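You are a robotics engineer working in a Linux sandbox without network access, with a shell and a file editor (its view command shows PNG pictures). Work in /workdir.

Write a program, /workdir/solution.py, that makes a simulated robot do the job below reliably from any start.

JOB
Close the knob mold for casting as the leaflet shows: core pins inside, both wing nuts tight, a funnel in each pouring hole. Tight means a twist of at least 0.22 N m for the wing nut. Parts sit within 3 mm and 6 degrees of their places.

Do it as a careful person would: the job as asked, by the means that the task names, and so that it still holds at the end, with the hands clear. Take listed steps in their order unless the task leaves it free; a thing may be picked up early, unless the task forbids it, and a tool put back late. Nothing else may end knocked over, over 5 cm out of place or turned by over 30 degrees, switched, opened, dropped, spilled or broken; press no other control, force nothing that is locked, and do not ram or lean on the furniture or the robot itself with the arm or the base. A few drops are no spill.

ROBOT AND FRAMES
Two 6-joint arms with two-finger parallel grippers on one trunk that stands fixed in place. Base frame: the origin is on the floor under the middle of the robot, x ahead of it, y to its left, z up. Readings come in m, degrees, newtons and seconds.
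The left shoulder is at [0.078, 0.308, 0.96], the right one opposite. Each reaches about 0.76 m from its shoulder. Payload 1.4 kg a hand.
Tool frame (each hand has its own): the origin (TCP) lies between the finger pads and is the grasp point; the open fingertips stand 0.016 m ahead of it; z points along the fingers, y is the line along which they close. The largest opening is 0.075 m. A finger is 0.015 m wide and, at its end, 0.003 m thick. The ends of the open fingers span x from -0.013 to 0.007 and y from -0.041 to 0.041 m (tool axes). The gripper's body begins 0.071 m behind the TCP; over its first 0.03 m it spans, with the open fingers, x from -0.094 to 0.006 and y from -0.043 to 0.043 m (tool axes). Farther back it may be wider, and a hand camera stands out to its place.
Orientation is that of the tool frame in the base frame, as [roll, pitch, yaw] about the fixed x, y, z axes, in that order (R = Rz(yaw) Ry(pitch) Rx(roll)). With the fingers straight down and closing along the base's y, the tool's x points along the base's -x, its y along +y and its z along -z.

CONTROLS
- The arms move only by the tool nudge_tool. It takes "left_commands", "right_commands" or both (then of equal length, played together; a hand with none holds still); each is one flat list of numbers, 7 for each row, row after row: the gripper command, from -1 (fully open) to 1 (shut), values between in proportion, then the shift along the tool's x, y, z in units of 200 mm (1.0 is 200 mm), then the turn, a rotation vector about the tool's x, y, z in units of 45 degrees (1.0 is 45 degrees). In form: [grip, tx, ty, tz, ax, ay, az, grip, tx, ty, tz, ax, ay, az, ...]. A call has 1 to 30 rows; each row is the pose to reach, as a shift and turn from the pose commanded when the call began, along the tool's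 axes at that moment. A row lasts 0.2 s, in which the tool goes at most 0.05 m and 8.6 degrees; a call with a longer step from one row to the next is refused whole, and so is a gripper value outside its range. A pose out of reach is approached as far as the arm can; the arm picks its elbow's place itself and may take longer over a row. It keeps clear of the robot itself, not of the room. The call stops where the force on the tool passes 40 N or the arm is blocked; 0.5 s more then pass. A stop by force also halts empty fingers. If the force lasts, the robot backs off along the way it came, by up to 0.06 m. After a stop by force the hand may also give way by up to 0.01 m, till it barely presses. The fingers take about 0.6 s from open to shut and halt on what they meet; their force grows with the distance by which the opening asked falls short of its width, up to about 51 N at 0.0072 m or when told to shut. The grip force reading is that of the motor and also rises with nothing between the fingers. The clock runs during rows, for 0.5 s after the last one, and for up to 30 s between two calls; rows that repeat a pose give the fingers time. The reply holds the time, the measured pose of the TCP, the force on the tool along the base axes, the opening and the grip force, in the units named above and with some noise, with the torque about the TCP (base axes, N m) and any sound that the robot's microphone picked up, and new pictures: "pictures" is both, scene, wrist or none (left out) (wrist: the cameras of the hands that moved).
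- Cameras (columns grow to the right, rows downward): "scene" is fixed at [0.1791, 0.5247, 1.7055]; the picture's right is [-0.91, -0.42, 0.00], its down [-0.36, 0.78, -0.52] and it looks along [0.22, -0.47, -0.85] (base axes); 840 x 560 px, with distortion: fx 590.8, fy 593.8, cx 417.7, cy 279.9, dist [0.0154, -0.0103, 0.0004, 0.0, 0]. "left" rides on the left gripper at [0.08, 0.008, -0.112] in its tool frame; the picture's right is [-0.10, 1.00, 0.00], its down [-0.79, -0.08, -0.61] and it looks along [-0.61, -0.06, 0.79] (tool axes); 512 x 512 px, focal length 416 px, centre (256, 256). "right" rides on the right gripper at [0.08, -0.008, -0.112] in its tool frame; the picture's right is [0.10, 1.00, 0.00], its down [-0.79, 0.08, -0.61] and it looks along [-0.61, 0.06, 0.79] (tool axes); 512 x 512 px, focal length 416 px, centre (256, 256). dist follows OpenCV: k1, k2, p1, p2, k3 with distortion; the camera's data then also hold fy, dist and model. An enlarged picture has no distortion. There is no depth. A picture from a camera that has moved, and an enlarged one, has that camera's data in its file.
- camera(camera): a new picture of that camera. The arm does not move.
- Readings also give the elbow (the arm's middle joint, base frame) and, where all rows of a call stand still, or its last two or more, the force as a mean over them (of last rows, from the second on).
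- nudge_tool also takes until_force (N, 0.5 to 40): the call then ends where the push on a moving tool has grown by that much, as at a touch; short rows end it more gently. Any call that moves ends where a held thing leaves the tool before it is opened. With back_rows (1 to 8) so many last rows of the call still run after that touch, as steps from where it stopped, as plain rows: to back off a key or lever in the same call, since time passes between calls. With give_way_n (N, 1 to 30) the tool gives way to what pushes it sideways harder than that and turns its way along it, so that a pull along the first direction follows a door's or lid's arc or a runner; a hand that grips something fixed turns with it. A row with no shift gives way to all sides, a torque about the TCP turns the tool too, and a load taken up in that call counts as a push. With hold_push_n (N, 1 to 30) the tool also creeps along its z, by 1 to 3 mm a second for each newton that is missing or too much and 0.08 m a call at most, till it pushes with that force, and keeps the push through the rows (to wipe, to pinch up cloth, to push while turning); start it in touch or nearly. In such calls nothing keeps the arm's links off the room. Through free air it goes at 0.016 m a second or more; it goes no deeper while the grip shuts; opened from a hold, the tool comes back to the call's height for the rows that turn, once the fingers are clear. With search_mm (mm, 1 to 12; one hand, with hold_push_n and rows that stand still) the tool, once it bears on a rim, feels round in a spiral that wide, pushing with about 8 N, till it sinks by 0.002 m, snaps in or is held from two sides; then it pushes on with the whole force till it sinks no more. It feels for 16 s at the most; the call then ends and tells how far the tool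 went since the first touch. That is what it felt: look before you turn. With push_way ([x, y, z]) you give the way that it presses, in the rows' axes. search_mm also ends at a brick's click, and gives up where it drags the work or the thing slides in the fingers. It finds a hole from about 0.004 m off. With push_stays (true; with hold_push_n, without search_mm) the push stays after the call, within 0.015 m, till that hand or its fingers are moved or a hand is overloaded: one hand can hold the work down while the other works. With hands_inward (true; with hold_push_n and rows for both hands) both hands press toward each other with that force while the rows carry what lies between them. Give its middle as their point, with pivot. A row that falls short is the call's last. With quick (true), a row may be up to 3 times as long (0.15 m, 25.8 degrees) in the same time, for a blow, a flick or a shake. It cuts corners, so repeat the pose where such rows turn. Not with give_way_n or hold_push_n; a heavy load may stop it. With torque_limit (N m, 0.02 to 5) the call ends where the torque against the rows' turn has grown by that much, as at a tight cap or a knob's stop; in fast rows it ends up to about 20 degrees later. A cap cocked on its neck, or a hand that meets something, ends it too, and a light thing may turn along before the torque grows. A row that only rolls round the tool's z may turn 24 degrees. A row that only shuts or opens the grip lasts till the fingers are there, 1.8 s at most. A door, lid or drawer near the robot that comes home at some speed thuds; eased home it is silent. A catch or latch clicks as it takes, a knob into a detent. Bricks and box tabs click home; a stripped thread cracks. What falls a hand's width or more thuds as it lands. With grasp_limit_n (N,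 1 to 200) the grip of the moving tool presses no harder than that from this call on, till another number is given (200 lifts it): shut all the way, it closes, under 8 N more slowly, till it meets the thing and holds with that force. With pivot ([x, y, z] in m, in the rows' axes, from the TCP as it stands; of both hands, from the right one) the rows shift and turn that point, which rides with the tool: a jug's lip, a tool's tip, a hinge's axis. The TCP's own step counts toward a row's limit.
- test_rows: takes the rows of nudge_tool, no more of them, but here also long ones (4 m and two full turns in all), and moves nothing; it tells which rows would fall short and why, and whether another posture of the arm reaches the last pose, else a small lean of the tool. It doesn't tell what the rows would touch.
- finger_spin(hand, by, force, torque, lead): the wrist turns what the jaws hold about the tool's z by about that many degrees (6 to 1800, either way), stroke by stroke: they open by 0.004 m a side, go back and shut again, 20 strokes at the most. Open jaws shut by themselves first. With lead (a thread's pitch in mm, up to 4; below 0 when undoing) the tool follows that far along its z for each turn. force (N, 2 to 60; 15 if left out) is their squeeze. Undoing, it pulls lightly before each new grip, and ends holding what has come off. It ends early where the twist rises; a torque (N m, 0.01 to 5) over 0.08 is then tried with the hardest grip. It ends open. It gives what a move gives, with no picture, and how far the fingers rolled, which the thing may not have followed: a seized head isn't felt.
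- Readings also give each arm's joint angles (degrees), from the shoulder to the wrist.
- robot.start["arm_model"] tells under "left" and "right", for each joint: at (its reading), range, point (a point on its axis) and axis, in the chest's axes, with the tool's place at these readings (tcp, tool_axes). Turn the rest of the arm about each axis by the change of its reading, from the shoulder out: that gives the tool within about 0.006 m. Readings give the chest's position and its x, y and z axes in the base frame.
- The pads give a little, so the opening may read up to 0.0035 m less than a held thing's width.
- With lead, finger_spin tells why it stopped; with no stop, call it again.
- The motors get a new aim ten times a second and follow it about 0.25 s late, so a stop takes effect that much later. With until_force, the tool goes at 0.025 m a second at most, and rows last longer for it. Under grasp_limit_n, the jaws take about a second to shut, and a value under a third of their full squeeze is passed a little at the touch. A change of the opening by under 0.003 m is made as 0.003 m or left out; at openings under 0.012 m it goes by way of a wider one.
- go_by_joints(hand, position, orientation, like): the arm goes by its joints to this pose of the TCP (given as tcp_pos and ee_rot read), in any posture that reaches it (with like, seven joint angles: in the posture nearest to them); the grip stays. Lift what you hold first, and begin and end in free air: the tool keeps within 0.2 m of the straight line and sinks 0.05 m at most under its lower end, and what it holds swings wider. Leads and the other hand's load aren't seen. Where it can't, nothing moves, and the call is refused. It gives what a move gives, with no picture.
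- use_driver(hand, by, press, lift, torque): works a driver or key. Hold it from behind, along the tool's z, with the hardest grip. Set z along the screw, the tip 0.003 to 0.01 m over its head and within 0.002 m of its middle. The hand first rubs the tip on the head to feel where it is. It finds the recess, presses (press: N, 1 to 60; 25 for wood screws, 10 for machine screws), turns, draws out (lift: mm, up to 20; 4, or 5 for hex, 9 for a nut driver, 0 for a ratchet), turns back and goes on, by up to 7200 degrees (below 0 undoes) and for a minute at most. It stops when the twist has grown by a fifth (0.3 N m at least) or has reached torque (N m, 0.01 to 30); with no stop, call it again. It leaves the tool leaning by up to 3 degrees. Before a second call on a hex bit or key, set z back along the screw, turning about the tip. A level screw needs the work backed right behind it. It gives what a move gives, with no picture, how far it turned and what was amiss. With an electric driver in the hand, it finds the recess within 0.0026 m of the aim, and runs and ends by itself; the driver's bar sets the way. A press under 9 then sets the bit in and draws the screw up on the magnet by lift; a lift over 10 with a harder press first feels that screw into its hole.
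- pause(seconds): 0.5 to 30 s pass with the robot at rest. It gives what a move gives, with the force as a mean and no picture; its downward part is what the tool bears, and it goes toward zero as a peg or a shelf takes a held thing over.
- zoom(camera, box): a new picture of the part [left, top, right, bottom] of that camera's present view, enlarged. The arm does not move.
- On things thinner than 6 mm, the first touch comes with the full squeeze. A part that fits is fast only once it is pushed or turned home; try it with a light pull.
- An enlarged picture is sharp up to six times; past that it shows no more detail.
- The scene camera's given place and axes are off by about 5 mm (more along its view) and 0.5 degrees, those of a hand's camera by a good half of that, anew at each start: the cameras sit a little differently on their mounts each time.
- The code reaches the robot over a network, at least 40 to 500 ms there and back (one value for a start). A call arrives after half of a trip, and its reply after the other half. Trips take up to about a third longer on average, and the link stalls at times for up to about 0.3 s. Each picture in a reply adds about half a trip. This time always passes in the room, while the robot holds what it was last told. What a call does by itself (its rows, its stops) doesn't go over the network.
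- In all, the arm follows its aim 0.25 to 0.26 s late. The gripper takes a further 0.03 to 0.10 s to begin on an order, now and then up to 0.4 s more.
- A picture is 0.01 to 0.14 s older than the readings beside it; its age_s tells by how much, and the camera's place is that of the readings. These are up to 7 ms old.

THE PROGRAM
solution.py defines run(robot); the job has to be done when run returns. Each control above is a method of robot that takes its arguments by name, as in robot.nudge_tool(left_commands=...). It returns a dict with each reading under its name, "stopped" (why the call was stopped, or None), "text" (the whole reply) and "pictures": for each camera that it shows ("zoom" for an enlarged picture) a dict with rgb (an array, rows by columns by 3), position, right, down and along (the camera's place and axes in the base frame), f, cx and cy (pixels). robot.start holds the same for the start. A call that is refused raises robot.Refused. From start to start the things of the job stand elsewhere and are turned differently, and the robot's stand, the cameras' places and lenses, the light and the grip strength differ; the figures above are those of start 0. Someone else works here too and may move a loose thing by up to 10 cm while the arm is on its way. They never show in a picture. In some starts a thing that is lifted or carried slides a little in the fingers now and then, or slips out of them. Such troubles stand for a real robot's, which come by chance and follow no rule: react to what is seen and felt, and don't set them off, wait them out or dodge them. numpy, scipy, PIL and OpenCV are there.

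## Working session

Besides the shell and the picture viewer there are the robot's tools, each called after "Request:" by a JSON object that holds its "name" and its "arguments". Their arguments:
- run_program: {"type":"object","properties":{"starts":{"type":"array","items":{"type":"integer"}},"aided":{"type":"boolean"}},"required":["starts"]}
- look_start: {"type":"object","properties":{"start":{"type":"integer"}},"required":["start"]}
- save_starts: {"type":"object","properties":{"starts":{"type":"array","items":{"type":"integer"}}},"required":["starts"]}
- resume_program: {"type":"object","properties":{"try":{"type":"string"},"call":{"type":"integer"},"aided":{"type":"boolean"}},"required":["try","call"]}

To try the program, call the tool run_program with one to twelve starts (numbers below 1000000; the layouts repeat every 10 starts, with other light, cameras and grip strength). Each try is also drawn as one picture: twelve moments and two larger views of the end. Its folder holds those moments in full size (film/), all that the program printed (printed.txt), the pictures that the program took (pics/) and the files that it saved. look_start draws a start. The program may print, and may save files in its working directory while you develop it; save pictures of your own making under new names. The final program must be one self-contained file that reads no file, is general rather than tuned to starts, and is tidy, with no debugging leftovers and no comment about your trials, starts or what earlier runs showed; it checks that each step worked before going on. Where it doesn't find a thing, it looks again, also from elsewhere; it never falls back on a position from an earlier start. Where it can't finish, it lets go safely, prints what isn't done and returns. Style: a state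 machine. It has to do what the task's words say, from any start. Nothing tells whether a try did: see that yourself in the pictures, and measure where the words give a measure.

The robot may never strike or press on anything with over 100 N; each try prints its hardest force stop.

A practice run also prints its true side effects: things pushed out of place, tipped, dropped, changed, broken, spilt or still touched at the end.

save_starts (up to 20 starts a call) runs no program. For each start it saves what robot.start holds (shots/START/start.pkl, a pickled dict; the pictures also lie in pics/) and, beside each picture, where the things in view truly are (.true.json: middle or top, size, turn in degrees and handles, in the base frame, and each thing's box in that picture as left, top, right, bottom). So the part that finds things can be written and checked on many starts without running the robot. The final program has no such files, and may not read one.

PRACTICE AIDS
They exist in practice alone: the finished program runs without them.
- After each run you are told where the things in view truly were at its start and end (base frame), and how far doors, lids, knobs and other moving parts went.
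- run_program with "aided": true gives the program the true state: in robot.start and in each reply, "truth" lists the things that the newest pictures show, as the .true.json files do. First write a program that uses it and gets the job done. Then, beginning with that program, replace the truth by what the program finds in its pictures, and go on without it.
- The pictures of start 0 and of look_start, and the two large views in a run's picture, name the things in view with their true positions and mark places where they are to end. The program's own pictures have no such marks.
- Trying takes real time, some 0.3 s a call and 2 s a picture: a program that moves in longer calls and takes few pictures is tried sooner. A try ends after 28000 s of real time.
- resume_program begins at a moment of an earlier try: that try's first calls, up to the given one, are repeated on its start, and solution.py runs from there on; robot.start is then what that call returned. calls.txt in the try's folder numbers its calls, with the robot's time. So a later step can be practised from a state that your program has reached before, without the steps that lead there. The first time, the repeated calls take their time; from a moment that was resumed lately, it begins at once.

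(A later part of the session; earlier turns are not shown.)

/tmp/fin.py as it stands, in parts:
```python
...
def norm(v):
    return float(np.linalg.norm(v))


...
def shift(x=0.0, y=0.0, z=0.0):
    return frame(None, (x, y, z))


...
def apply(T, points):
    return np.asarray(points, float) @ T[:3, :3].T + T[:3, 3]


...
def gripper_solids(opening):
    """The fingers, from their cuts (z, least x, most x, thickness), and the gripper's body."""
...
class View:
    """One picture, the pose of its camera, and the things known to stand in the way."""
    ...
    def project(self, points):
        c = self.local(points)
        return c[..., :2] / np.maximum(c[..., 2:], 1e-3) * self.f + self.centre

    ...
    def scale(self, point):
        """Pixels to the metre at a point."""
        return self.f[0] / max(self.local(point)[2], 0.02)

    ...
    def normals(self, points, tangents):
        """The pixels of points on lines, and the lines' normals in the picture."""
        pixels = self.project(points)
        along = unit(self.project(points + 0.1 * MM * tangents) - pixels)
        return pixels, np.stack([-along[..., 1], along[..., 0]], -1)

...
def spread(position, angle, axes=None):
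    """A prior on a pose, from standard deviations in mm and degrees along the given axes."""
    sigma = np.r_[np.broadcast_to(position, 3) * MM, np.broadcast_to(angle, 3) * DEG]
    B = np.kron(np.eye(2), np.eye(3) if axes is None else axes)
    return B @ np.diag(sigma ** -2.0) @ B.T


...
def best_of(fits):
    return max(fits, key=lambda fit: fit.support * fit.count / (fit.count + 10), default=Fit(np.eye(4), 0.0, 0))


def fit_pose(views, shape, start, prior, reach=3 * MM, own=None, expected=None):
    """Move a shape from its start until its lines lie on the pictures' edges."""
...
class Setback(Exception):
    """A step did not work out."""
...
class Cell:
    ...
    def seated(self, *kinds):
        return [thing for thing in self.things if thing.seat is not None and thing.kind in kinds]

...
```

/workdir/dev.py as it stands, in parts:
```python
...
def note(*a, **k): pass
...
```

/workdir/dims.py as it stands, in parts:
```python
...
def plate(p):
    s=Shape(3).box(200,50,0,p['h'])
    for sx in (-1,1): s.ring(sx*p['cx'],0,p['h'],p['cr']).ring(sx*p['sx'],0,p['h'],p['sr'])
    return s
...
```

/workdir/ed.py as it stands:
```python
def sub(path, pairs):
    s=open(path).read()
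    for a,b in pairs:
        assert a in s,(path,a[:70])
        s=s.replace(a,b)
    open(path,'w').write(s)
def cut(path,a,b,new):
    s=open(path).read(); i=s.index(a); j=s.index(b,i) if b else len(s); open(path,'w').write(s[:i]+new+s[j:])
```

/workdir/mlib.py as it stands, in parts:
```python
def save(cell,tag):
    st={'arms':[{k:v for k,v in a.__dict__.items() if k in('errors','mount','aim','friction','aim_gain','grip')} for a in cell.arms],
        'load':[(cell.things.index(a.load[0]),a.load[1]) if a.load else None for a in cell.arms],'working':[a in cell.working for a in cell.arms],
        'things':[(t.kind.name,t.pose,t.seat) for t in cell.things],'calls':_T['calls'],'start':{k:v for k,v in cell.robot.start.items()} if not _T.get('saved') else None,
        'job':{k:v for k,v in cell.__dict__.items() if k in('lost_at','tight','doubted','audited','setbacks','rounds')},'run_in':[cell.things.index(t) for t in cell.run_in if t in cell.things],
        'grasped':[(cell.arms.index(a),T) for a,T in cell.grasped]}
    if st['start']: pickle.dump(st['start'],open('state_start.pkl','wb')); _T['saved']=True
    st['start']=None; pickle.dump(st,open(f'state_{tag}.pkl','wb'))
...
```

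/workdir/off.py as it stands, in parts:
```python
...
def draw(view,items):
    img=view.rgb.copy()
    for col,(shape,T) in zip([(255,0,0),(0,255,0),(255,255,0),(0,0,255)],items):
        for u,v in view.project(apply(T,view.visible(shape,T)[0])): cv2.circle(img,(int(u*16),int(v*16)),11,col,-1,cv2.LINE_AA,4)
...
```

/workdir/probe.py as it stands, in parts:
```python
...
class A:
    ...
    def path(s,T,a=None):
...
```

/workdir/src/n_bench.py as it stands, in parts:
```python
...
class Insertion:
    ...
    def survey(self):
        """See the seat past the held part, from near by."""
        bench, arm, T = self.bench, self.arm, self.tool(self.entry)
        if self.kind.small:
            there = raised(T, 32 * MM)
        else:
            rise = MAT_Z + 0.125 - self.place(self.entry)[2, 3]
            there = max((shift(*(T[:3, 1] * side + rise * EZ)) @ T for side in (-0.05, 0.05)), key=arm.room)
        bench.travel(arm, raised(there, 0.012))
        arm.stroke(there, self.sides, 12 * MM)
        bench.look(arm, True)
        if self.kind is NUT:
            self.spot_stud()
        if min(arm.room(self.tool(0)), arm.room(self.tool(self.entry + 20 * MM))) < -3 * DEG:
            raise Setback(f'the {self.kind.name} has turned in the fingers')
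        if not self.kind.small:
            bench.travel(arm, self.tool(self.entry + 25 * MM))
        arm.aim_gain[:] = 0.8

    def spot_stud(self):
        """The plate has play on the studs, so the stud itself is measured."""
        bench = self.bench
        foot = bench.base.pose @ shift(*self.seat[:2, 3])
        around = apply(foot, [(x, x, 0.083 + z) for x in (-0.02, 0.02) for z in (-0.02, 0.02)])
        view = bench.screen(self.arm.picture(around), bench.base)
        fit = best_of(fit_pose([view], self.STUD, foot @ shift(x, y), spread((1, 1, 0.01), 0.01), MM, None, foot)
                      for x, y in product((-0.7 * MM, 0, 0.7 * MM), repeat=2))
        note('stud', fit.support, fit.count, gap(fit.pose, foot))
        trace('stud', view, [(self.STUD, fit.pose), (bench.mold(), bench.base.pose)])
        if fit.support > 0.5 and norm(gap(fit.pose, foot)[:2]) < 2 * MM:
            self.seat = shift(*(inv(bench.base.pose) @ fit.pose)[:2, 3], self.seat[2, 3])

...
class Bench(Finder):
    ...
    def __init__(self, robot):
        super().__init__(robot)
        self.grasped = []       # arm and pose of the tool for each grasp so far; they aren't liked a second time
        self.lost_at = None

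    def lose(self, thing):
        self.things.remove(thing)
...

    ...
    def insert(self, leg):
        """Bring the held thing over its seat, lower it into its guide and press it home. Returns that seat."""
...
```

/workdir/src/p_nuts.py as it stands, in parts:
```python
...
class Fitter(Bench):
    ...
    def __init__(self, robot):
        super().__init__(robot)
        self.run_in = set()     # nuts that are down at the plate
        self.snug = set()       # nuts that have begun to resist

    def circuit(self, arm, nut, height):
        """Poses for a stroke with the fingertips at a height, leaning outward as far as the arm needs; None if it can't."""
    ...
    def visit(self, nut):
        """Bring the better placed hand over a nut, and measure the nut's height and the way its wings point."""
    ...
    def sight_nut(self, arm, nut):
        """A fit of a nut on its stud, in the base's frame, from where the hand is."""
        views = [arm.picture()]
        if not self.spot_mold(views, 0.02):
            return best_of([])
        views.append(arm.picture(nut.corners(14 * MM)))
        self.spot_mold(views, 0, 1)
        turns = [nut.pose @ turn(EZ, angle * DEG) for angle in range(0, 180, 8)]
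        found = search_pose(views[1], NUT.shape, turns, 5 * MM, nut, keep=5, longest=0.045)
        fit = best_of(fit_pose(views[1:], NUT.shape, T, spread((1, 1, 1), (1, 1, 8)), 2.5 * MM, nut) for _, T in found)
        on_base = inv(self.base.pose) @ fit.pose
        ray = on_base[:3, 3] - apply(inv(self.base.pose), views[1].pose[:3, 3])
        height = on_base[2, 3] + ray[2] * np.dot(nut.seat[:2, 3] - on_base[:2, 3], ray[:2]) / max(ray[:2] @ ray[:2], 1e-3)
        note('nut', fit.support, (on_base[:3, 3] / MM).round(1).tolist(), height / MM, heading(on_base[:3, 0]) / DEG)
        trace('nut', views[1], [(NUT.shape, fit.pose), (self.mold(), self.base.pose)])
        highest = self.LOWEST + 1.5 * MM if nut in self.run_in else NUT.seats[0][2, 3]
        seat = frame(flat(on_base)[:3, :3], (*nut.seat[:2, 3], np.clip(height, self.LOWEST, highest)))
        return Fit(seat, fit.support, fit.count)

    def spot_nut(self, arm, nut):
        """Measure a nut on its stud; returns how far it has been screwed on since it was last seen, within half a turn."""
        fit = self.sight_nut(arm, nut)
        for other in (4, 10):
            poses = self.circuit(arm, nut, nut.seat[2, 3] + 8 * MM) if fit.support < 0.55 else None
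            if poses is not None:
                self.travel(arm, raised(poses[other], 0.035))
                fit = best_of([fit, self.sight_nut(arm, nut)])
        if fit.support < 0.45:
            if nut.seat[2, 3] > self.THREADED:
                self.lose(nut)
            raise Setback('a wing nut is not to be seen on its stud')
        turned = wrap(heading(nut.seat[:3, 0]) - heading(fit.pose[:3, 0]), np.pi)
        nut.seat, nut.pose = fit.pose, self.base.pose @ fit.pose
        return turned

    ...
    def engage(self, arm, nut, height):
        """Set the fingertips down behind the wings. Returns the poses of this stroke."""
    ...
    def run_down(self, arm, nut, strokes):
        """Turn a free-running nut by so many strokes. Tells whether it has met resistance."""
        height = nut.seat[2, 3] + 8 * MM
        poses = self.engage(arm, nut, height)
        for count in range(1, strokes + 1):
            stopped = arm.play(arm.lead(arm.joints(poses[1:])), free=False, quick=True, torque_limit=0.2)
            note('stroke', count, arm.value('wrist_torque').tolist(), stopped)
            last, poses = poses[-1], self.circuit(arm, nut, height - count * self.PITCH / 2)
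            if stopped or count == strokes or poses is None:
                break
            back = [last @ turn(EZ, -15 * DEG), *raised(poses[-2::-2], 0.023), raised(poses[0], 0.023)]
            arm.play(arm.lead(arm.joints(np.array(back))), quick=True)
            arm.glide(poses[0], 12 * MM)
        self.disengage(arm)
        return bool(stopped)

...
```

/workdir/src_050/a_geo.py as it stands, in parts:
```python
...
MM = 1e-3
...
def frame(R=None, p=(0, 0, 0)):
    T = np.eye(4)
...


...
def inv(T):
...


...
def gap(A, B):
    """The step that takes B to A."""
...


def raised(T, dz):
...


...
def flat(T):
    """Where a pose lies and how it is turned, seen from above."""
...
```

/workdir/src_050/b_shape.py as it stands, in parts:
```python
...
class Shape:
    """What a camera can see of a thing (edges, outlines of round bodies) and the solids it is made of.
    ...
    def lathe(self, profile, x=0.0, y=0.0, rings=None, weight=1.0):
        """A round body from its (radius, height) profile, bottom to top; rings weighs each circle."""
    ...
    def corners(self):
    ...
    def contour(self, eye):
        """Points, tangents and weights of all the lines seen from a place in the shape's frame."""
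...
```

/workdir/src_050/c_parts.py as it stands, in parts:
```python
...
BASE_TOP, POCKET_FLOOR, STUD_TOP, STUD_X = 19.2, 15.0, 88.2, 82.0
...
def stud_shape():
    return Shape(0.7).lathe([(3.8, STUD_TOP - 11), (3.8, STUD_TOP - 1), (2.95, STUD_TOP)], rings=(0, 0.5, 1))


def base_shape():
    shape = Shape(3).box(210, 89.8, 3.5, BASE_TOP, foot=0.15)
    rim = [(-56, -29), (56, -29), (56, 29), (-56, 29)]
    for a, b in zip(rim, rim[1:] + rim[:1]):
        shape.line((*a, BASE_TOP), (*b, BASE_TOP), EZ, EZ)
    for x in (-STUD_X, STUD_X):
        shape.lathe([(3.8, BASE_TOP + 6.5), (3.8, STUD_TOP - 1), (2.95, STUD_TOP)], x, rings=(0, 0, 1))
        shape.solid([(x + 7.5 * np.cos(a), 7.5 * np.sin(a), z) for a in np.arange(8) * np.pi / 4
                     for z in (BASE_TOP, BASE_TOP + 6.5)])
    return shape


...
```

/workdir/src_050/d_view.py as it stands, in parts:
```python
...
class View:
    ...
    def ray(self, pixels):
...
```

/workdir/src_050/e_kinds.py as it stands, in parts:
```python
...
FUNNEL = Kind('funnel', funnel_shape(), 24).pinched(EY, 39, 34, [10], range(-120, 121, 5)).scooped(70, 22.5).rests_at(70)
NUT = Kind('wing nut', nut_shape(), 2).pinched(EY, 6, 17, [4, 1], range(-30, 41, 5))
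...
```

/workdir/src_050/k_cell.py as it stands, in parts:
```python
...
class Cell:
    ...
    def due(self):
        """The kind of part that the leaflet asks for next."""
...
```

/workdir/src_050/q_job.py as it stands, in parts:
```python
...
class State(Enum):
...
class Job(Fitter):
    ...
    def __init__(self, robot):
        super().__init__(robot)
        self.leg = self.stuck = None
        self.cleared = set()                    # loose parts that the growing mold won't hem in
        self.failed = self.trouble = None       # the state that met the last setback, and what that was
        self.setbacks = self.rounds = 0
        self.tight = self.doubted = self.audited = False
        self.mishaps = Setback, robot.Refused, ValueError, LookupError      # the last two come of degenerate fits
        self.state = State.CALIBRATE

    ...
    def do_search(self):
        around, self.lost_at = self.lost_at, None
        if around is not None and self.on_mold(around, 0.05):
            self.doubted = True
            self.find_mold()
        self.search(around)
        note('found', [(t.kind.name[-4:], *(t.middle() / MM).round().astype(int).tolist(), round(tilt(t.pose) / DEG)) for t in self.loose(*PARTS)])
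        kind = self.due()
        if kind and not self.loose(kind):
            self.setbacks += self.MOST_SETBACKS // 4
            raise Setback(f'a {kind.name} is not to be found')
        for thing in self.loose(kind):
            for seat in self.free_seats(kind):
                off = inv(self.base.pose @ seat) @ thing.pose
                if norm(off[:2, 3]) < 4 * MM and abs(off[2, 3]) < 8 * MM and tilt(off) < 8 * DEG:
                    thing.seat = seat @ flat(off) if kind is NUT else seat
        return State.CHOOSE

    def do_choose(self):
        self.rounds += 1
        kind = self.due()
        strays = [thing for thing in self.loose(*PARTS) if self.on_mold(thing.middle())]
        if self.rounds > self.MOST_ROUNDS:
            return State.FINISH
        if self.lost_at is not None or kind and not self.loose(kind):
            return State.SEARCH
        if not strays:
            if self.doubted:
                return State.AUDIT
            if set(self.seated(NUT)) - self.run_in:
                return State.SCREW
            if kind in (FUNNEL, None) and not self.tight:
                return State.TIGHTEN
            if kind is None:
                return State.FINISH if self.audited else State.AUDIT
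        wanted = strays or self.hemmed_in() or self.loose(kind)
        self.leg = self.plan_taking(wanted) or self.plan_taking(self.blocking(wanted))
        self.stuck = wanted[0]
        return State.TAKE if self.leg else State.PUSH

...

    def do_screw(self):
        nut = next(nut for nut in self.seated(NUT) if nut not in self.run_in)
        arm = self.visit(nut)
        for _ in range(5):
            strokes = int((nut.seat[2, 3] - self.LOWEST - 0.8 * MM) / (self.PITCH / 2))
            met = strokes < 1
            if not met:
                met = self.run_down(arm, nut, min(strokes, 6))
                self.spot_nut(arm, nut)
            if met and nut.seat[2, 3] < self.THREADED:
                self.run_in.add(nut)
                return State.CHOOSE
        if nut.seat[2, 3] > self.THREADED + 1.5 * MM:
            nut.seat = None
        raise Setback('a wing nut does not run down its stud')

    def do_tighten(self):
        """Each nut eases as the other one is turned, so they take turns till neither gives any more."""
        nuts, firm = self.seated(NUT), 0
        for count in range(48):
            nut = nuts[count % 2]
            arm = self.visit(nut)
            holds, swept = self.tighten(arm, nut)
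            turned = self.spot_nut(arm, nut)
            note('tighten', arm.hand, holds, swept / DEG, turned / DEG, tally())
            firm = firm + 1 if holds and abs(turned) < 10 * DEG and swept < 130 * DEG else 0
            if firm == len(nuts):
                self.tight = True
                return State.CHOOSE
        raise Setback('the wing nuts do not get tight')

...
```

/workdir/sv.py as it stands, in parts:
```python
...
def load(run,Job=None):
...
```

View /workdir/v/a.png

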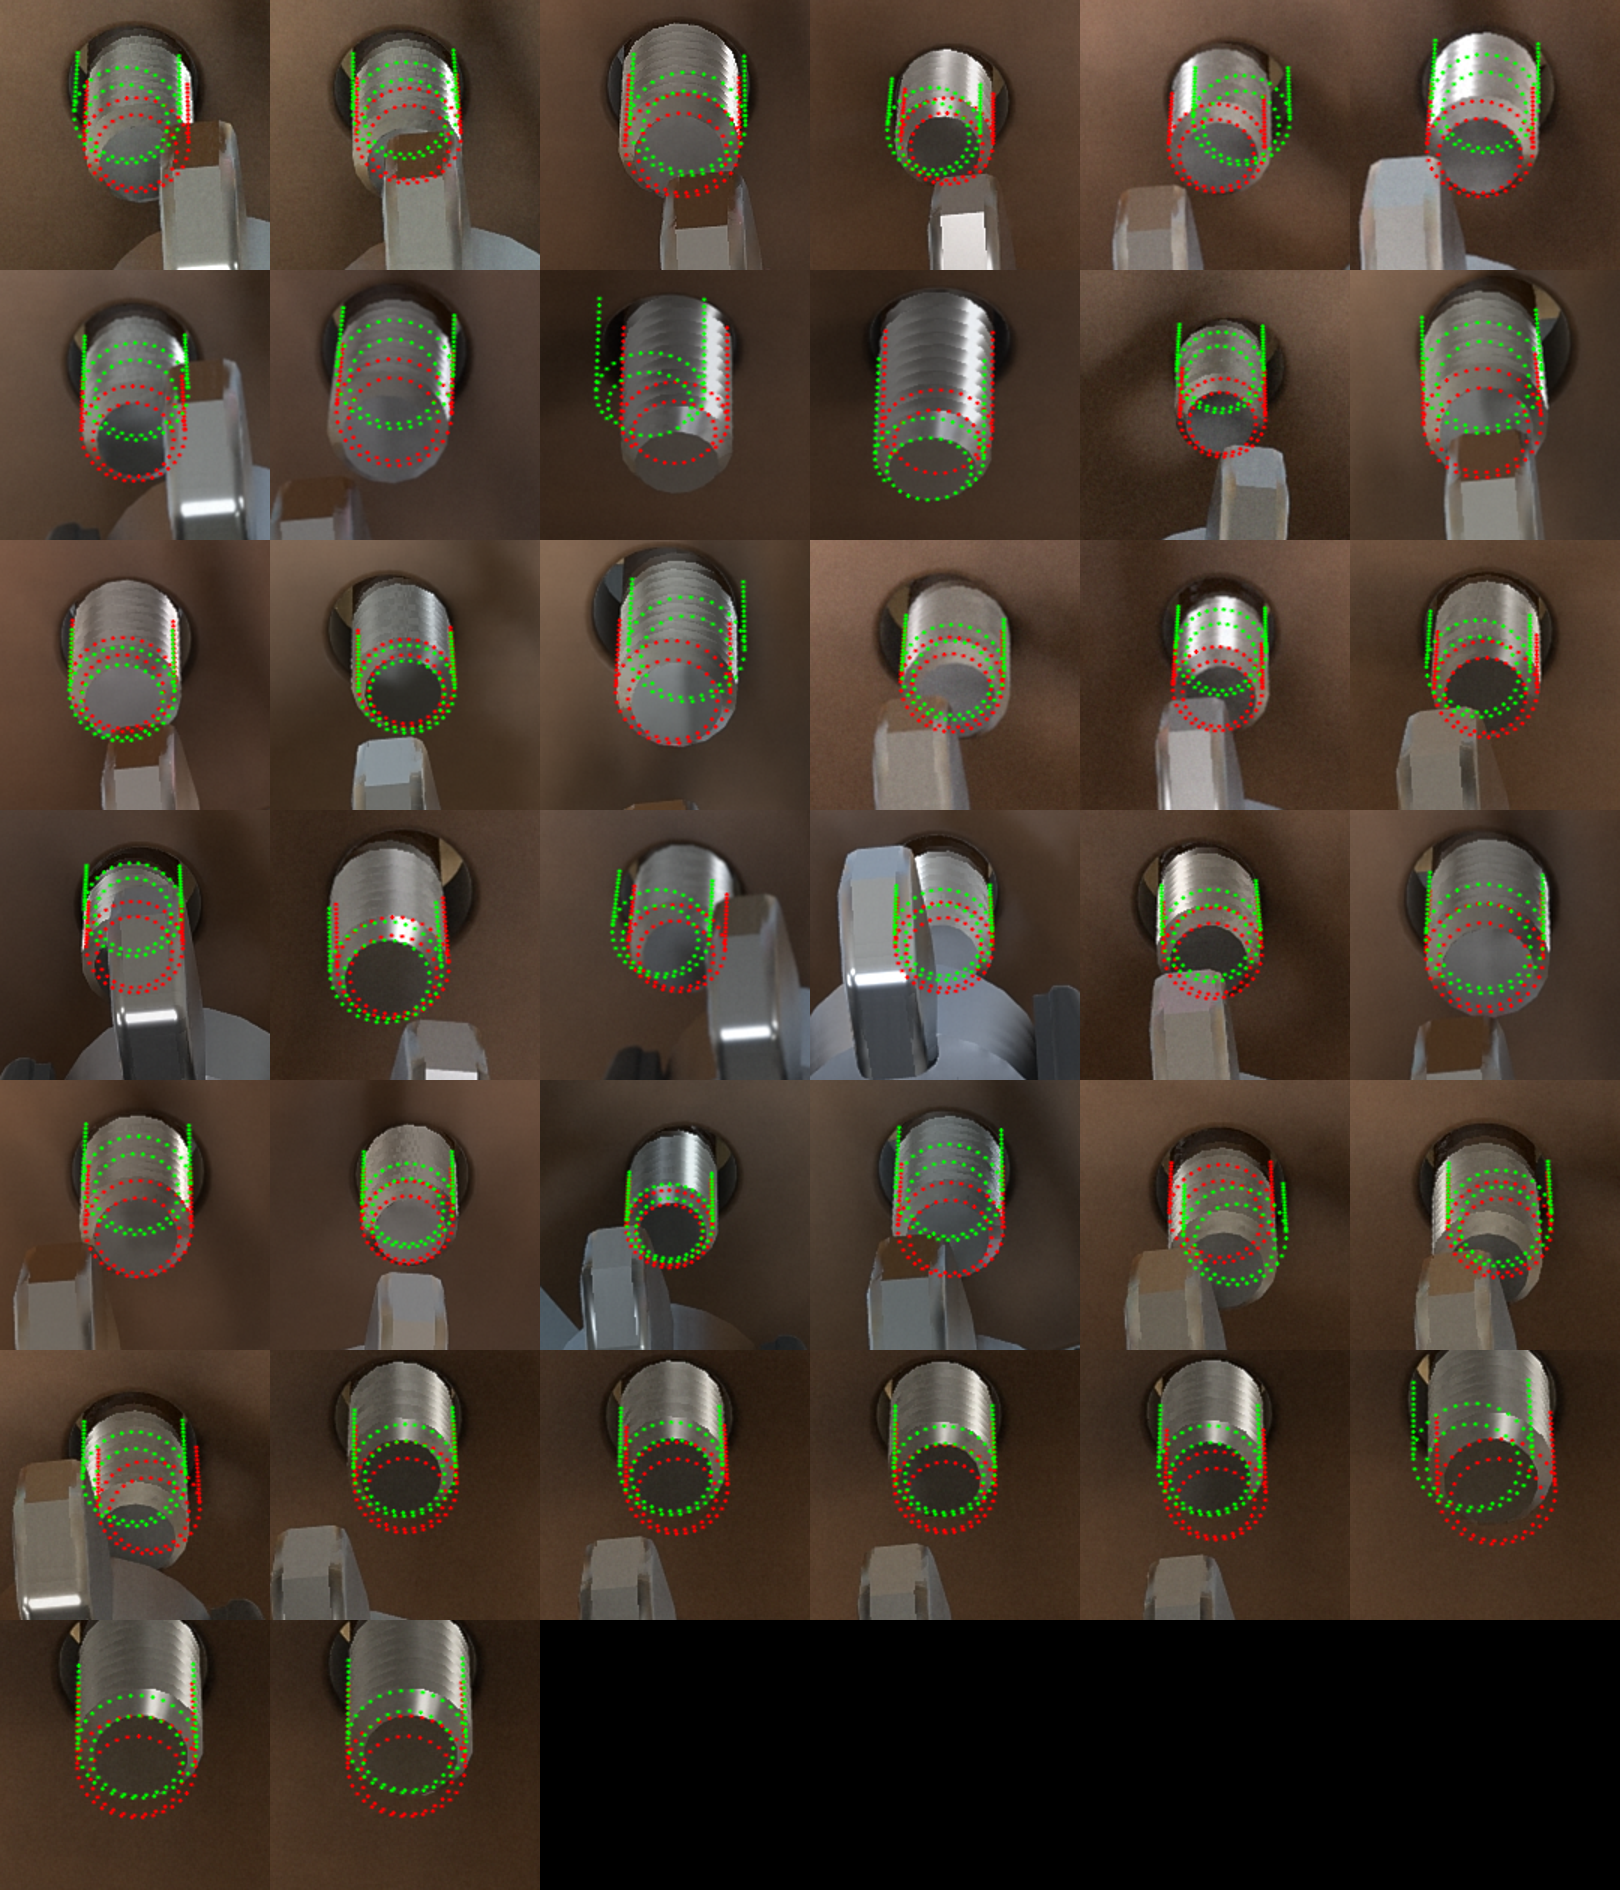

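```bash
cd /workdir && sed -n '/class Shape/,$p' src/b_shape.py | head -110; cat > /tmp/tstud2.py <<'E'
import sys,copy
sys.path.insert(0,'/workdir')
from off import *
def stud(r=3.95,h=1.5,t=3.0,rings=(0,0.5,1)): return Shape(0.7).lathe([(r, STUD_TOP - 9), (r, STUD_TOP - h), (t, STUD_TOP)], rings=rings)
def coarse(v,foot,shape):
    c=v.smooth; brown=cv2.GaussianBlur((c[...,0]-c[...,2])/(c.sum(-1)+20),(0,0),1.5)
    pts=apply(foot,shape.corners()); hull=cv2.convexHull(v.project(pts).astype(np.float32))[:,0]
    steps=np.array([(x,y,0) for x,y in product(np.arange(-3.5,3.6,0.25)*MM,repeat=2)])
    P,Tn,W=shape.contour(apply(inv(foot),v.pose[:3,3])); P=apply(foot,P); Tn=Tn@foot[:3,:3].T
    px,nm=v.normals(P,Tn); mid=v.project(apply(foot,(0,0,(STUD_TOP-5)*MM)))
    nm*=np.sign(((px-mid)*nm).sum(1))[:,None]
    edge=np.array([abs(cv2.pointPolygonTest(hull,(float(a),float(b)),True))<1.5 for a,b in px])
    P,nm=P[edge],nm[edge]; d=0.5*MM*v.scale(P[0])
    q=v.project(P+steps[:,None])
    s=lambda p:ndimage.map_coordinates(brown,[p[...,1],p[...,0]],order=1)
    score=(s(q+d*nm)-s(q-d*nm)).mean(1)
    return shift(*steps[score.argmax()])@foot,score.max()
if __name__=='__main__':
    ims=[];keep=[]
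    for d,c,txt,p,pose,foot,tool,op in pickle.load(open('/tmp/studs.pkl','rb')):
        v=View(p,pose); v.screens=[(None,gripper_solids(op),tool,MM)]
        T,s=coarse(v,foot,stud())
        im=draw(v,[(stud(),T)]); u,w=v.project(apply(foot,(0,0,0.085))).astype(int); ims.append(im.crop((u-80,w-80,u+80,w+80)))
        keep.append((v,T,s))
    pickle.dump(keep,open('/tmp/studs2.pkl','wb'))
    W=Image.new('RGB',(160*10,160*((len(ims)+9)//10)))
    for i,im in enumerate(ims): W.paste(im,(160*(i%10),160*(i//10)))
    W.save('v/a.png')
    print(np.round([k[2] for k in keep],2))
E
time python3 /tmp/tstud2.py
```

```text
class Shape:
    """What a camera can see of a thing (edges, outlines of round bodies) and the solids it is made of.

    All building methods take millimetres."""

    def __init__(self, spacing=2.0):
        self.spacing = spacing
        self.edges = np.zeros((0, 13))    # point, tangent, normals of the two faces, weight
        self.cones = []
        self.hulls = []

    def _add(self, points, tangents, first, second, weight):
        columns = np.broadcast_arrays(points * MM, unit(tangents), unit(first), unit(second))
        self.edges = np.vstack([self.edges, np.c_[np.hstack(columns), np.full(len(points), weight)]])

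    def line(self, a, b, first, second, weight=1.0):
        a, b = np.array(a, float), np.array(b, float)
        count = max(2, int(norm(b - a) / self.spacing))
        along = (np.arange(count)[:, None] + 0.5) / count
        self._add(a + along * (b - a), b - a, first, second, weight)
        return self

    def ring(self, x, y, z, radius, first=(0, 1), second=(0, 1), weight=1.0):
        """A level circle; the normals of its two faces are given as (outward, upward)."""
        count = max(20, int(2 * np.pi * radius / min(self.spacing, 1.5)))
        a = np.arange(count) * 2 * np.pi / count
        out = np.c_[np.cos(a), np.sin(a), 0 * a]
        self._add((x, y, z) + radius * out, np.cross(EZ, out), first[0] * out + first[1] * EZ,
                  second[0] * out + second[1] * EZ, weight)
        return self

    def solid(self, corners):
        self.hulls.append(Hull(np.asarray(corners, float) * MM))
        return self

    def prism(self, outline, low, high, foot=0.5, weight=1.0):
        """An upright prism over a convex, counter-clockwise outline."""
        outline = np.array(outline, float)
        sides = np.roll(outline, -1, 0) - outline
        normals = np.c_[sides[:, 1], -sides[:, 0], np.zeros(len(sides))]
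        for i, (a, side) in enumerate(zip(outline, sides)):
            self.line((*a, high), (*(a + side), high), normals[i], EZ, weight)
            self.line((*a, low), (*a, high), normals[i], normals[i - 1], weight * 0.5)
            if foot:
                self.line((*a, low), (*(a + side), low), normals[i], -EZ, weight * foot)
        return self.solid([(*a, z) for a in outline for z in (low, high)])

    def box(self, length, width, low, high, x=0.0, y=0.0, foot=0.5, weight=1.0):
        signs = np.array([(-1, -1), (1, -1), (1, 1), (-1, 1)])
        return self.prism((x, y) + signs * (length / 2, width / 2), low, high, foot, weight)

    def lathe(self, profile, x=0.0, y=0.0, rings=None, weight=1.0):
        """A round body from its (radius, height) profile, bottom to top; rings weighs each circle."""
        profile = np.array(profile, float)
        steps = np.diff(profile, axis=0)
        normals = np.vstack([(0, -1), np.c_[steps[:, 1], -steps[:, 0]], (0, 1)])
        a = np.arange(16) * np.pi / 8
        for i, (r, z) in enumerate(profile):
            if rings is None or rings[i]:
                self.ring(x, y, z, r, normals[i], normals[i + 1], weight * (1 if rings is None else rings[i]))
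        for (r0, z0), (r1, z1) in zip(profile, profile[1:]):
            if z1 - z0 > 0.1:
                self.solid([(x + r * np.cos(t), y + r * np.sin(t), z) for t in a for r, z in ((r0, z0), (r1, z1))])
            if z1 - z0 > 2:
                count = max(2, int((z1 - z0) / min(self.spacing, 1.5)))
                self.cones.append((np.eye(4), np.array([x, y, r0, z0, r1, z1]) * MM, count, weight))
        return self

    def join(self, other, T):
        """Take in another shape that stands at T."""
        e = other.edges
        turned = [e[:, i:i + 3] @ T[:3, :3].T for i in (3, 6, 9)]
        self.edges = np.vstack([self.edges, np.c_[apply(T, e[:, :3]), np.hstack(turned), e[:, 12]]])
        self.cones += [(T @ F, *rest) for F, *rest in other.cones]
        self.hulls += [Hull(apply(T, hull.corners)) for hull in other.hulls]
        return self

    def squeezed(self, factor):
        """A copy that is narrower along y."""
        other = Shape()
        other.edges = self.edges * np.r_[1, factor, np.ones(11)]
        other.cones = [(F, size * (1, factor, 1, 1, 1, 1), *rest) for F, size, *rest in self.cones]
        other.hulls = [Hull(hull.corners * (1, factor, 1)) for hull in self.hulls]
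        return other

    def corners(self):
        return np.vstack([hull.corners for hull in self.hulls])

    def hides(self, eye, points, grow):
        hidden = np.zeros(len(points), bool)
        rays = unit(points - eye)
        for hull in self.hulls:
            off = np.linalg.norm(np.cross(rays, hull.centre - eye), axis=1)
            near = (off < hull.radius + 2 * abs(grow)) & ~hidden
            if near.any():
                hidden[near] = hull.hides(eye, points[near], grow)
        return hidden

    def contour(self, eye):
        """Points, tangents and weights of all the lines seen from a place in the shape's frame."""
        e = self.edges
        to_eye = unit(eye - e[:, :3])
        first, second = (e[:, 6:9] * to_eye).sum(1), (e[:, 9:12] * to_eye).sum(1)
        seen = np.maximum(first, second) > 0.08
        points, tangents, weights = [e[seen, :3]], [e[seen, 3:6]], [e[seen, 12]]
        for F, (x, y, r0, z0, r1, z1), count, weight in self.cones:
            local = apply(inv(F), eye) - (x, y, 0)
            reach = r0 + (r1 - r0) * (local[2] - z0) / (z1 - z0)
            if abs(reach) >= norm(local[:2]):
                continue
[0.06 0.07 0.1  0.11 0.08 0.12 0.12 0.07 0.13 0.12 0.1  0.12 0.11 0.12 0.09 0.11 0.09 0.12 0.11 0.06 0.1  0.11 0.12 0.13 0.06 0.12 0.09 0.09 0.1  0.08 0.13 0.11 0.1  0.11 0.09 0.09 0.08 0.08 0.07
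 0.1  0.05 0.11 0.12 0.12 0.04 0.12 0.1  0.1  0.13 0.09 0.11 0.13 0.11 0.1  0.1  0.08 0.07 0.1  0.08 0.07 0.08 0.11 0.11 0.12 0.12 0.11 0.12 0.12]
real	0m17.233s
user	0m7.317s
sys	0m9.879s
```

View /workdir/v/a.png

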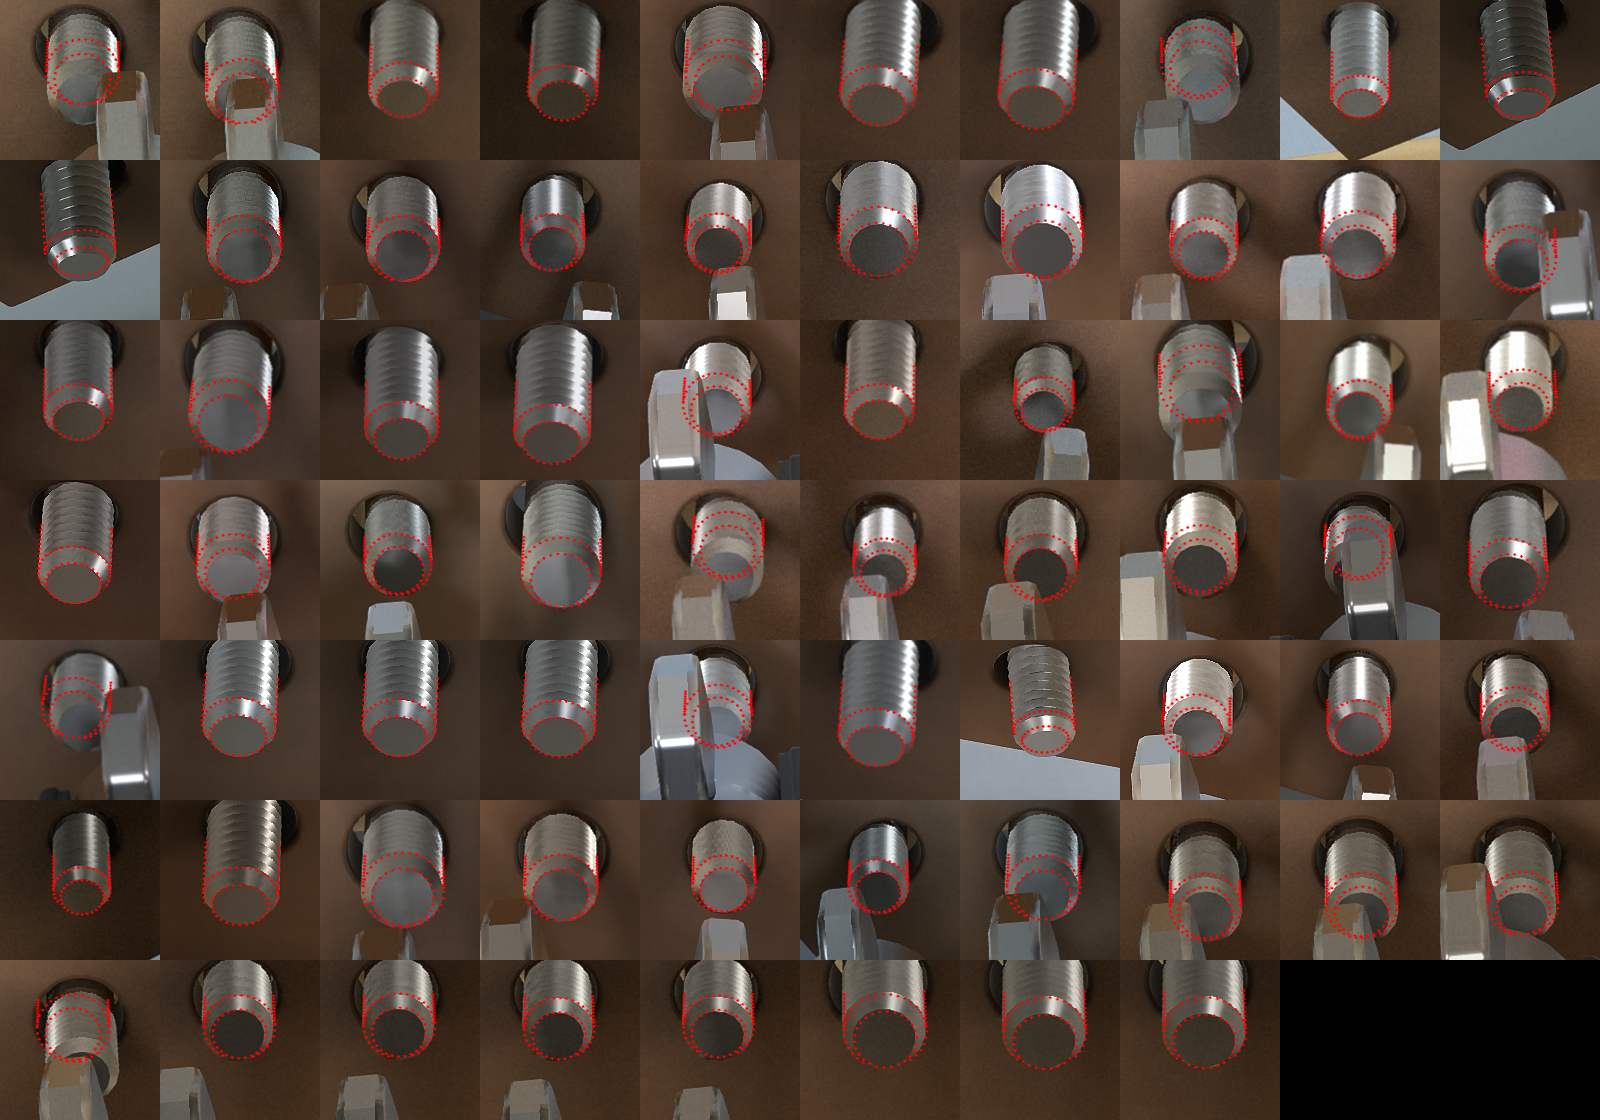

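```bash
cd /workdir && cat > /tmp/tstud3.py <<'E'
import sys
sys.path.insert(0,'/workdir');sys.path.insert(0,'/tmp')
from tstud2 import *
K=pickle.load(open('/tmp/studs2.pkl','rb'))
bad={0,1,4,7,19,24,27,31,34,35,36,37,38,40,44,47,49,55,56,57,58,59,60}
K=[k for i,k in enumerate(K) if i not in bad]
for r,h,t in [(3.8,1,2.95)]+list(product((3.85,4.0),(1.2,1.5,1.8),(2.85,3.0))):
    s=stud(r,h,t); f=[fit_pose([v],s,T,spread((1,1,0.01),0.01),0.5*MM) for v,T,_ in K]
    print(r,h,t,np.percentile([x.support for x in f],[0,10,50,90]).round(2),np.percentile([norm(gap(x.pose,k[1])[:2])/MM for x,k in zip(f,K)],[50,90,100]).round(2))
E
time python3 /tmp/tstud3.py
```

```text
3.8 1 2.95 [0.34 0.44 0.5  0.65] [0.13 0.29 0.42]
3.85 1.2 2.85 [0.43 0.48 0.58 0.63] [0.18 0.34 0.69]
3.85 1.2 3.0 [0.4  0.46 0.58 0.68] [0.14 0.34 0.71]
3.85 1.5 2.85 [0.45 0.53 0.6  0.67] [0.16 0.38 0.88]
3.85 1.5 3.0 [0.29 0.49 0.6  0.74] [0.15 0.34 0.71]
3.85 1.8 2.85 [0.4  0.51 0.61 0.69] [0.19 0.42 0.66]
3.85 1.8 3.0 [0.36 0.51 0.6  0.75] [0.15 0.4  0.76]
4.0 1.2 2.85 [0.36 0.67 0.77 0.83] [0.19 0.36 1.09]
4.0 1.2 3.0 [0.33 0.81 0.89 0.93] [0.16 0.37 1.2 ]
4.0 1.5 2.85 [0.33 0.68 0.77 0.86] [0.17 0.28 0.95]
4.0 1.5 3.0 [0.36 0.84 0.93 0.97] [0.17 0.37 1.23]
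4.0 1.8 2.85 [0.32 0.58 0.69 0.76] [0.13 0.28 0.87]
4.0 1.8 3.0 [0.4  0.74 0.89 0.94] [0.16 0.38 0.7 ]
real	0m16.510s
user	0m15.783s
sys	0m0.704s
```

```bash
cd /workdir && cat > /tmp/tstud4.py <<'E'
import sys
sys.path.insert(0,'/workdir');sys.path.insert(0,'/tmp')
from tstud2 import *
K=pickle.load(open('/tmp/studs2.pkl','rb')); A=pickle.load(open('/tmp/studs.pkl','rb'))
bad={0,1,4,7,19,24,27,31,34,35,36,37,38,40,44,47,49,55,56,57,58,59,60}
s=stud(4.0,1.4,3.0,(0,1,1)); ims=[]
for i,((v,T,_),a) in enumerate(zip(K,A)):
    foot=a[5]
    fits=[fit_pose([v],s,foot@shift(x,y),spread((1,1,0.01),0.01),0.8*MM) for x,y in product(np.arange(-3,3.1,1)*MM,repeat=2)]
    b=best_of(fits); c=best_of(f for f in fits if norm(gap(f.pose,b.pose)[:2])>0.5*MM)
    print(i,'occ' if i in bad else '','%.2f %.2f'%(b.support,c.support),(gap(b.pose,foot)[:2]/MM).round(1),'%.1f'%(norm(gap(b.pose,T)[:2])/MM),end=' | ')
    im=draw(v,[(s,b.pose)]); u,w=v.project(apply(foot,(0,0,0.085))).astype(int); ims.append(im.crop((u-80,w-80,u+80,w+80)))
W=Image.new('RGB',(160*10,160*((len(ims)+9)//10)))
for i,im in enumerate(ims): W.paste(im,(160*(i%10),160*(i//10)))
W.save('v/a.png')
E
time python3 /tmp/tstud4.py
```

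```text
0 occ 0.64 0.58 [-0.1  0.4] 2.3 | 1 occ 0.73 0.63 [0.1 0.6] 0.2 | 2  0.90 0.66 [-0.2  0.2] 0.4 | 3  0.89 0.63 [-0.2  0.2] 0.2 | 4 occ 0.73 0.62 [-0.2 -0.1] 1.2 | 5  0.91 0.66 [ 0.4 -0.1] 0.2 | 6  0.94 0.63 [ 0.6 -0.3] 0.1 | 7 occ 0.84 0.56 [-0.2  0.2] 3.0 | 8  0.93 0.68 [ 0.6 -0.3] 0.2 | 9  0.87 0.48 [-0.2 -0.1] 0.7 | 10  0.96 0.51 [-0.  -0.1] 1.2 | 11  0.94 0.58 [-0.2  0.2] 0.1 | 12  0.84 0.58 [-0.2  0.2] 0.1 | 13  0.88 0.56 [-1.2  0.2] 0.1 | 14  0.85 0.58 [-0.2 -0.1] 0.3 | 15  0.91 0.52 [-0.6 -0.3] 0.2 | 16  0.88 0.52 [-0.5 -0.1] 0.3 | 17  0.88 0.58 [-0.1 -0.4] 0.1 | 18  0.88 0.52 [-0.3  0.1] 0.4 | 19 occ 0.59 0.46 [0.3 1. ] 0.3 | 20  0.93 0.61 [0.5 0. ] 0.4 | 21  0.74 0.56 [1.3 0.5] 0.2 | 22  0.91 0.61 [2.4 0.2] 0.1 | 23  0.90 0.69 [ 2.9 -0.8] 0.1 | 24 occ 0.65 0.51 [-0.4  0.3] 0.3 | 25  0.89 0.65 [-0.  -0.2] 0.0 | 26  0.80 0.58 [-0.2 -0.2] 0.4 | 27 occ 0.77 0.54 [0.1 0.2] 2.7 | 28  0.78 0.48 [-0.1 -0.3] 0.2 | 29  0.69 0.52 [-0.3  0.6] 0.5 | 30  0.96 0.69 [0.8 0.1] 0.1 | 31 occ 0.77 0.49 [1.  0.2] 0.7 | 32  0.91 0.53 [ 0.1 -0.4] 0.2 | 33  0.88 0.59 [-0.   0.3] 0.2 | 34 occ 0.73 0.56 [ 0.  -0.9] 3.0 | 35 occ 0.77 0.53 [ 0.6 -0.5] 0.5 | 36 occ 0.73 0.56 [ 0.  -0.1] 0.1 | 37 occ 0.85 0.57 [0.  0.2] 0.6 | 38 occ 0.54 0.48 [3.  2.5] 2.1 | 39  0.93 0.54 [ 0.9 -1.2] 0.2 | 40 occ 0.57 0.42 [-0.8 -0.5] 1.8 | 41  0.96 0.63 [-0.9 -0.2] 0.1 | 42  0.91 0.59 [-0.9 -0.2] 0.1 | 43  0.88 0.65 [-0.8 -0.3] 0.1 | 44 occ 0.54 0.46 [2.2 2.9] 2.4 | 45  0.91 0.64 [ 0.6 -0.2] 0.1 | 46  0.94 0.69 [ 0.4 -0.2] 1.0 | 47 occ 0.80 0.60 [-0.2  0.1] 0.4 | 48  0.89 0.51 [-0.3 -0.2] 0.1 | 49 occ 0.75 0.60 [-0.4  0.5] 0.8 | 50  0.93 0.64 [0.1 0.1] 0.1 | 51  0.91 0.69 [0.1 0.1] 0.2 | 52  0.84 0.48 [-0.1  0.2] 0.1 | 53  0.88 0.48 [ 0.1 -0. ] 0.1 | 54  0.88 0.59 [-0.2 -0.4] 0.1 | 55 occ 0.85 0.58 [-0.2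 -0.3] 0.1 | 56 occ 0.70 0.59 [-0.1  0.1] 0.2 | 57 occ 0.67 0.54 [-2.3 -1.7] 0.4 | 58 occ 0.65 0.56 [-2.4 -1.2] 0.5 | 59 occ 0.70 0.60 [-2.5 -1.1] 0.7 | 60 occ 0.60 0.57 [-0.3 -0.1] 2.8 | 61  0.94 0.46 [-2.5 -0.3] 0.3 | 62  0.96 0.38 [-2.6 -0.1] 0.2 | 63  0.91 0.46 [-2.5 -0.2] 0.2 | 64  0.95 0.44 [-2.6 -0.1] 0.2 | 65  0.95 0.30 [-2.2 -0.2] 0.3 | 66  0.93 0.55 [-2.1 -0.1] 0.2 | 67  0.95 0.55 [-2.1 -0.1] 0.2 | 
real	1m0.971s
user	1m0.106s
sys	0m0.812s
```

```bash
cd /workdir && cat > /tmp/e1.py <<'E'
import sys; sys.path.insert(0,'/workdir')
from ed import *
sub('src/c_parts.py',[("""    return Shape(0.7).lathe([(3.8, STUD_TOP - 11), (3.8, STUD_TOP - 1), (2.95, STUD_TOP)], rings=(0, 0.5, 1))""",
"""    return Shape(0.7).lathe([(4, STUD_TOP - 9), (4, STUD_TOP - 1.4), (3, STUD_TOP)], rings=(0, 1, 1))"""),
("[(3.8, BASE_TOP + 6.5), (3.8, STUD_TOP - 1), (2.95, STUD_TOP)]","[(4, BASE_TOP + 6.5), (4, STUD_TOP - 1.4), (3, STUD_TOP)]")])
sub('src/n_bench.py',[("""            there = raised(T, 32 * MM)
""","""            there = raised(T @ shift(x=-10 * MM * (self.kind is NUT)), 32 * MM)
"""),
("""spread((1, 1, 0.01), 0.01), MM, None, foot)
                      for x, y in product((-0.7 * MM, 0, 0.7 * MM), repeat=2))""","""spread((1, 1, 0.01), 0.01), 0.8 * MM)
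                      for x, y in product(np.arange(-3, 4) * MM, repeat=2))"""),
("if fit.support > 0.5 and norm(gap(fit.pose, foot)[:2]) < 2 * MM:","if fit.support > 0.66 and fit.count > 30:"),
("""        self.lost_at = None

""","""        self.lost_at = None     # where a thing that is missing was last seen
        self.doubted = False    # whether a mishap may have shifted something on the mold

""")])
sub('src/p_nuts.py',[("""        self.run_in = set()     # nuts that are down at the plate
""","""        self.spells = Counter()     # how often each nut has been given a run of strokes
        self.run_in = set()         # nuts that are down at the plate
"""),("self.snug = set()       #","self.snug = set()           #"),
('''        """A fit of a nut on its stud, in the base's frame, from where the hand is."""''',
'''        """A fit of a nut on its stud, in the base's frame, from where the hand is.

        Its distance is judged both by its size and by where the line of sight meets the stud."""'''),
("""        height = on_base[2, 3] + ray[2] * np.dot(nut.seat[:2, 3] - on_base[:2, 3], ray[:2]) / max(ray[:2] @ ray[:2], 1e-3)
        note('nut', fit.support, (on_base[:3, 3] / MM).round(1).tolist(), height / MM,""","""        deeper = np.dot(nut.seat[:2, 3] - on_base[:2, 3], ray[:2]) / (ray[:2] @ ray[:2] + 0.15 * ray @ ray)
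        *across, height = on_base[:3, 3] + deeper * ray
        note('nut', fit.support, (on_base[:3, 3] / MM).round(1).tolist(), height / MM, (nut.seat[:3, 3] / MM).round(1).tolist(),"""),
("""        seat = frame(flat(on_base)[:3, :3], (*nut.seat[:2, 3], np.clip(height, self.LOWEST, highest)))
""","""        lowest = min(max(self.LOWEST, nut.seat[2, 3] - MM), highest)
        across = nut.seat[:2, 3] + np.clip(0.5 * (across - nut.seat[:2, 3]), -MM, MM)
        seat = frame(flat(on_base)[:3, :3], (*across, np.clip(height, lowest, highest)))
"""),
("if nut.seat[2, 3] > self.THREADED:\n                self.lose(nut)","if self.doubted or nut.seat[2, 3] > self.THREADED:\n                self.lose(nut)"),
("""        height = nut.seat[2, 3] + 8 * MM
        poses = self.engage(arm, nut, height)
""","""        poses = self.engage(arm, nut, nut.seat[2, 3] + 8 * MM)
"""),
("""            last, poses = poses[-1], self.circuit(arm, nut, height - count * self.PITCH / 2)
""","""            nut.seat = raised(nut.seat, -self.PITCH / 2)
            last, poses = poses[-1], self.circuit(arm, nut, nut.seat[2, 3] + 8 * MM)
""")])
sub('src/q_job.py',[("self.tight = self.doubted = self.audited = False","self.tight = self.audited = False"),
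("""        kind = self.due()
        strays =""","""        kind, nuts = self.due(), self.seated(NUT)
        self.tight &= kind in (FUNNEL, None)
        strays ="""),
("if set(self.seated(NUT)) - self.run_in:","if any(not self.spells[nut] or kind is not NUT and nut not in self.run_in for nut in nuts):")])
cut('src/q_job.py',"    def do_screw(self):","    def do_tighten(self):",'''    def do_screw(self):
        """A few strokes for the higher nut. One that ran down alone would tip the plate."""
        nut = max(set(self.seated(NUT)) - self.run_in, key=lambda nut: (not self.spells[nut], nut.seat[2, 3]))
        arm = self.visit(nut)
        self.spells[nut] += 1
        strokes = int((nut.seat[2, 3] - self.LOWEST - 0.8 * MM) / (self.PITCH / 2))
        met = strokes < 1
        if not met:
            met = self.run_down(arm, nut, min(strokes, 6))
            self.spot_nut(arm, nut)
        spent = self.spells[nut] > 4
        if (met or spent) and nut.seat[2, 3] < self.THREADED:
            self.run_in.add(nut)
        elif spent:
            if nut.seat[2, 3] > self.THREADED + 1.5 * MM:
                nut.seat = None
                del self.spells[nut]
            raise Setback('a wing nut does not run down its stud')
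        return State.CHOOSE

''')
E
cat ed.py; head -12 src/a_geo.py; python3 /tmp/e1.py && grep -n "def do_tighten" src/q_job.py
```

```text
def sub(path, pairs):
    s=open(path).read()
    for a,b in pairs:
        assert a in s,(path,a[:70])
        s=s.replace(a,b)
    open(path,'w').write(s)
def cut(path,a,b,new):
    s=open(path).read(); i=s.index(a); j=s.index(b,i) if b else len(s); open(path,'w').write(s[:i]+new+s[j:])
from contextlib import suppress
from enum import Enum, auto
from functools import lru_cache
from itertools import accumulate, product

import cv2
import numpy as np
from scipy import ndimage
from scipy.spatial import ConvexHull
from scipy.spatial.transform import Rotation

MM = 1e-3
175:    def do_tighten(self):
```

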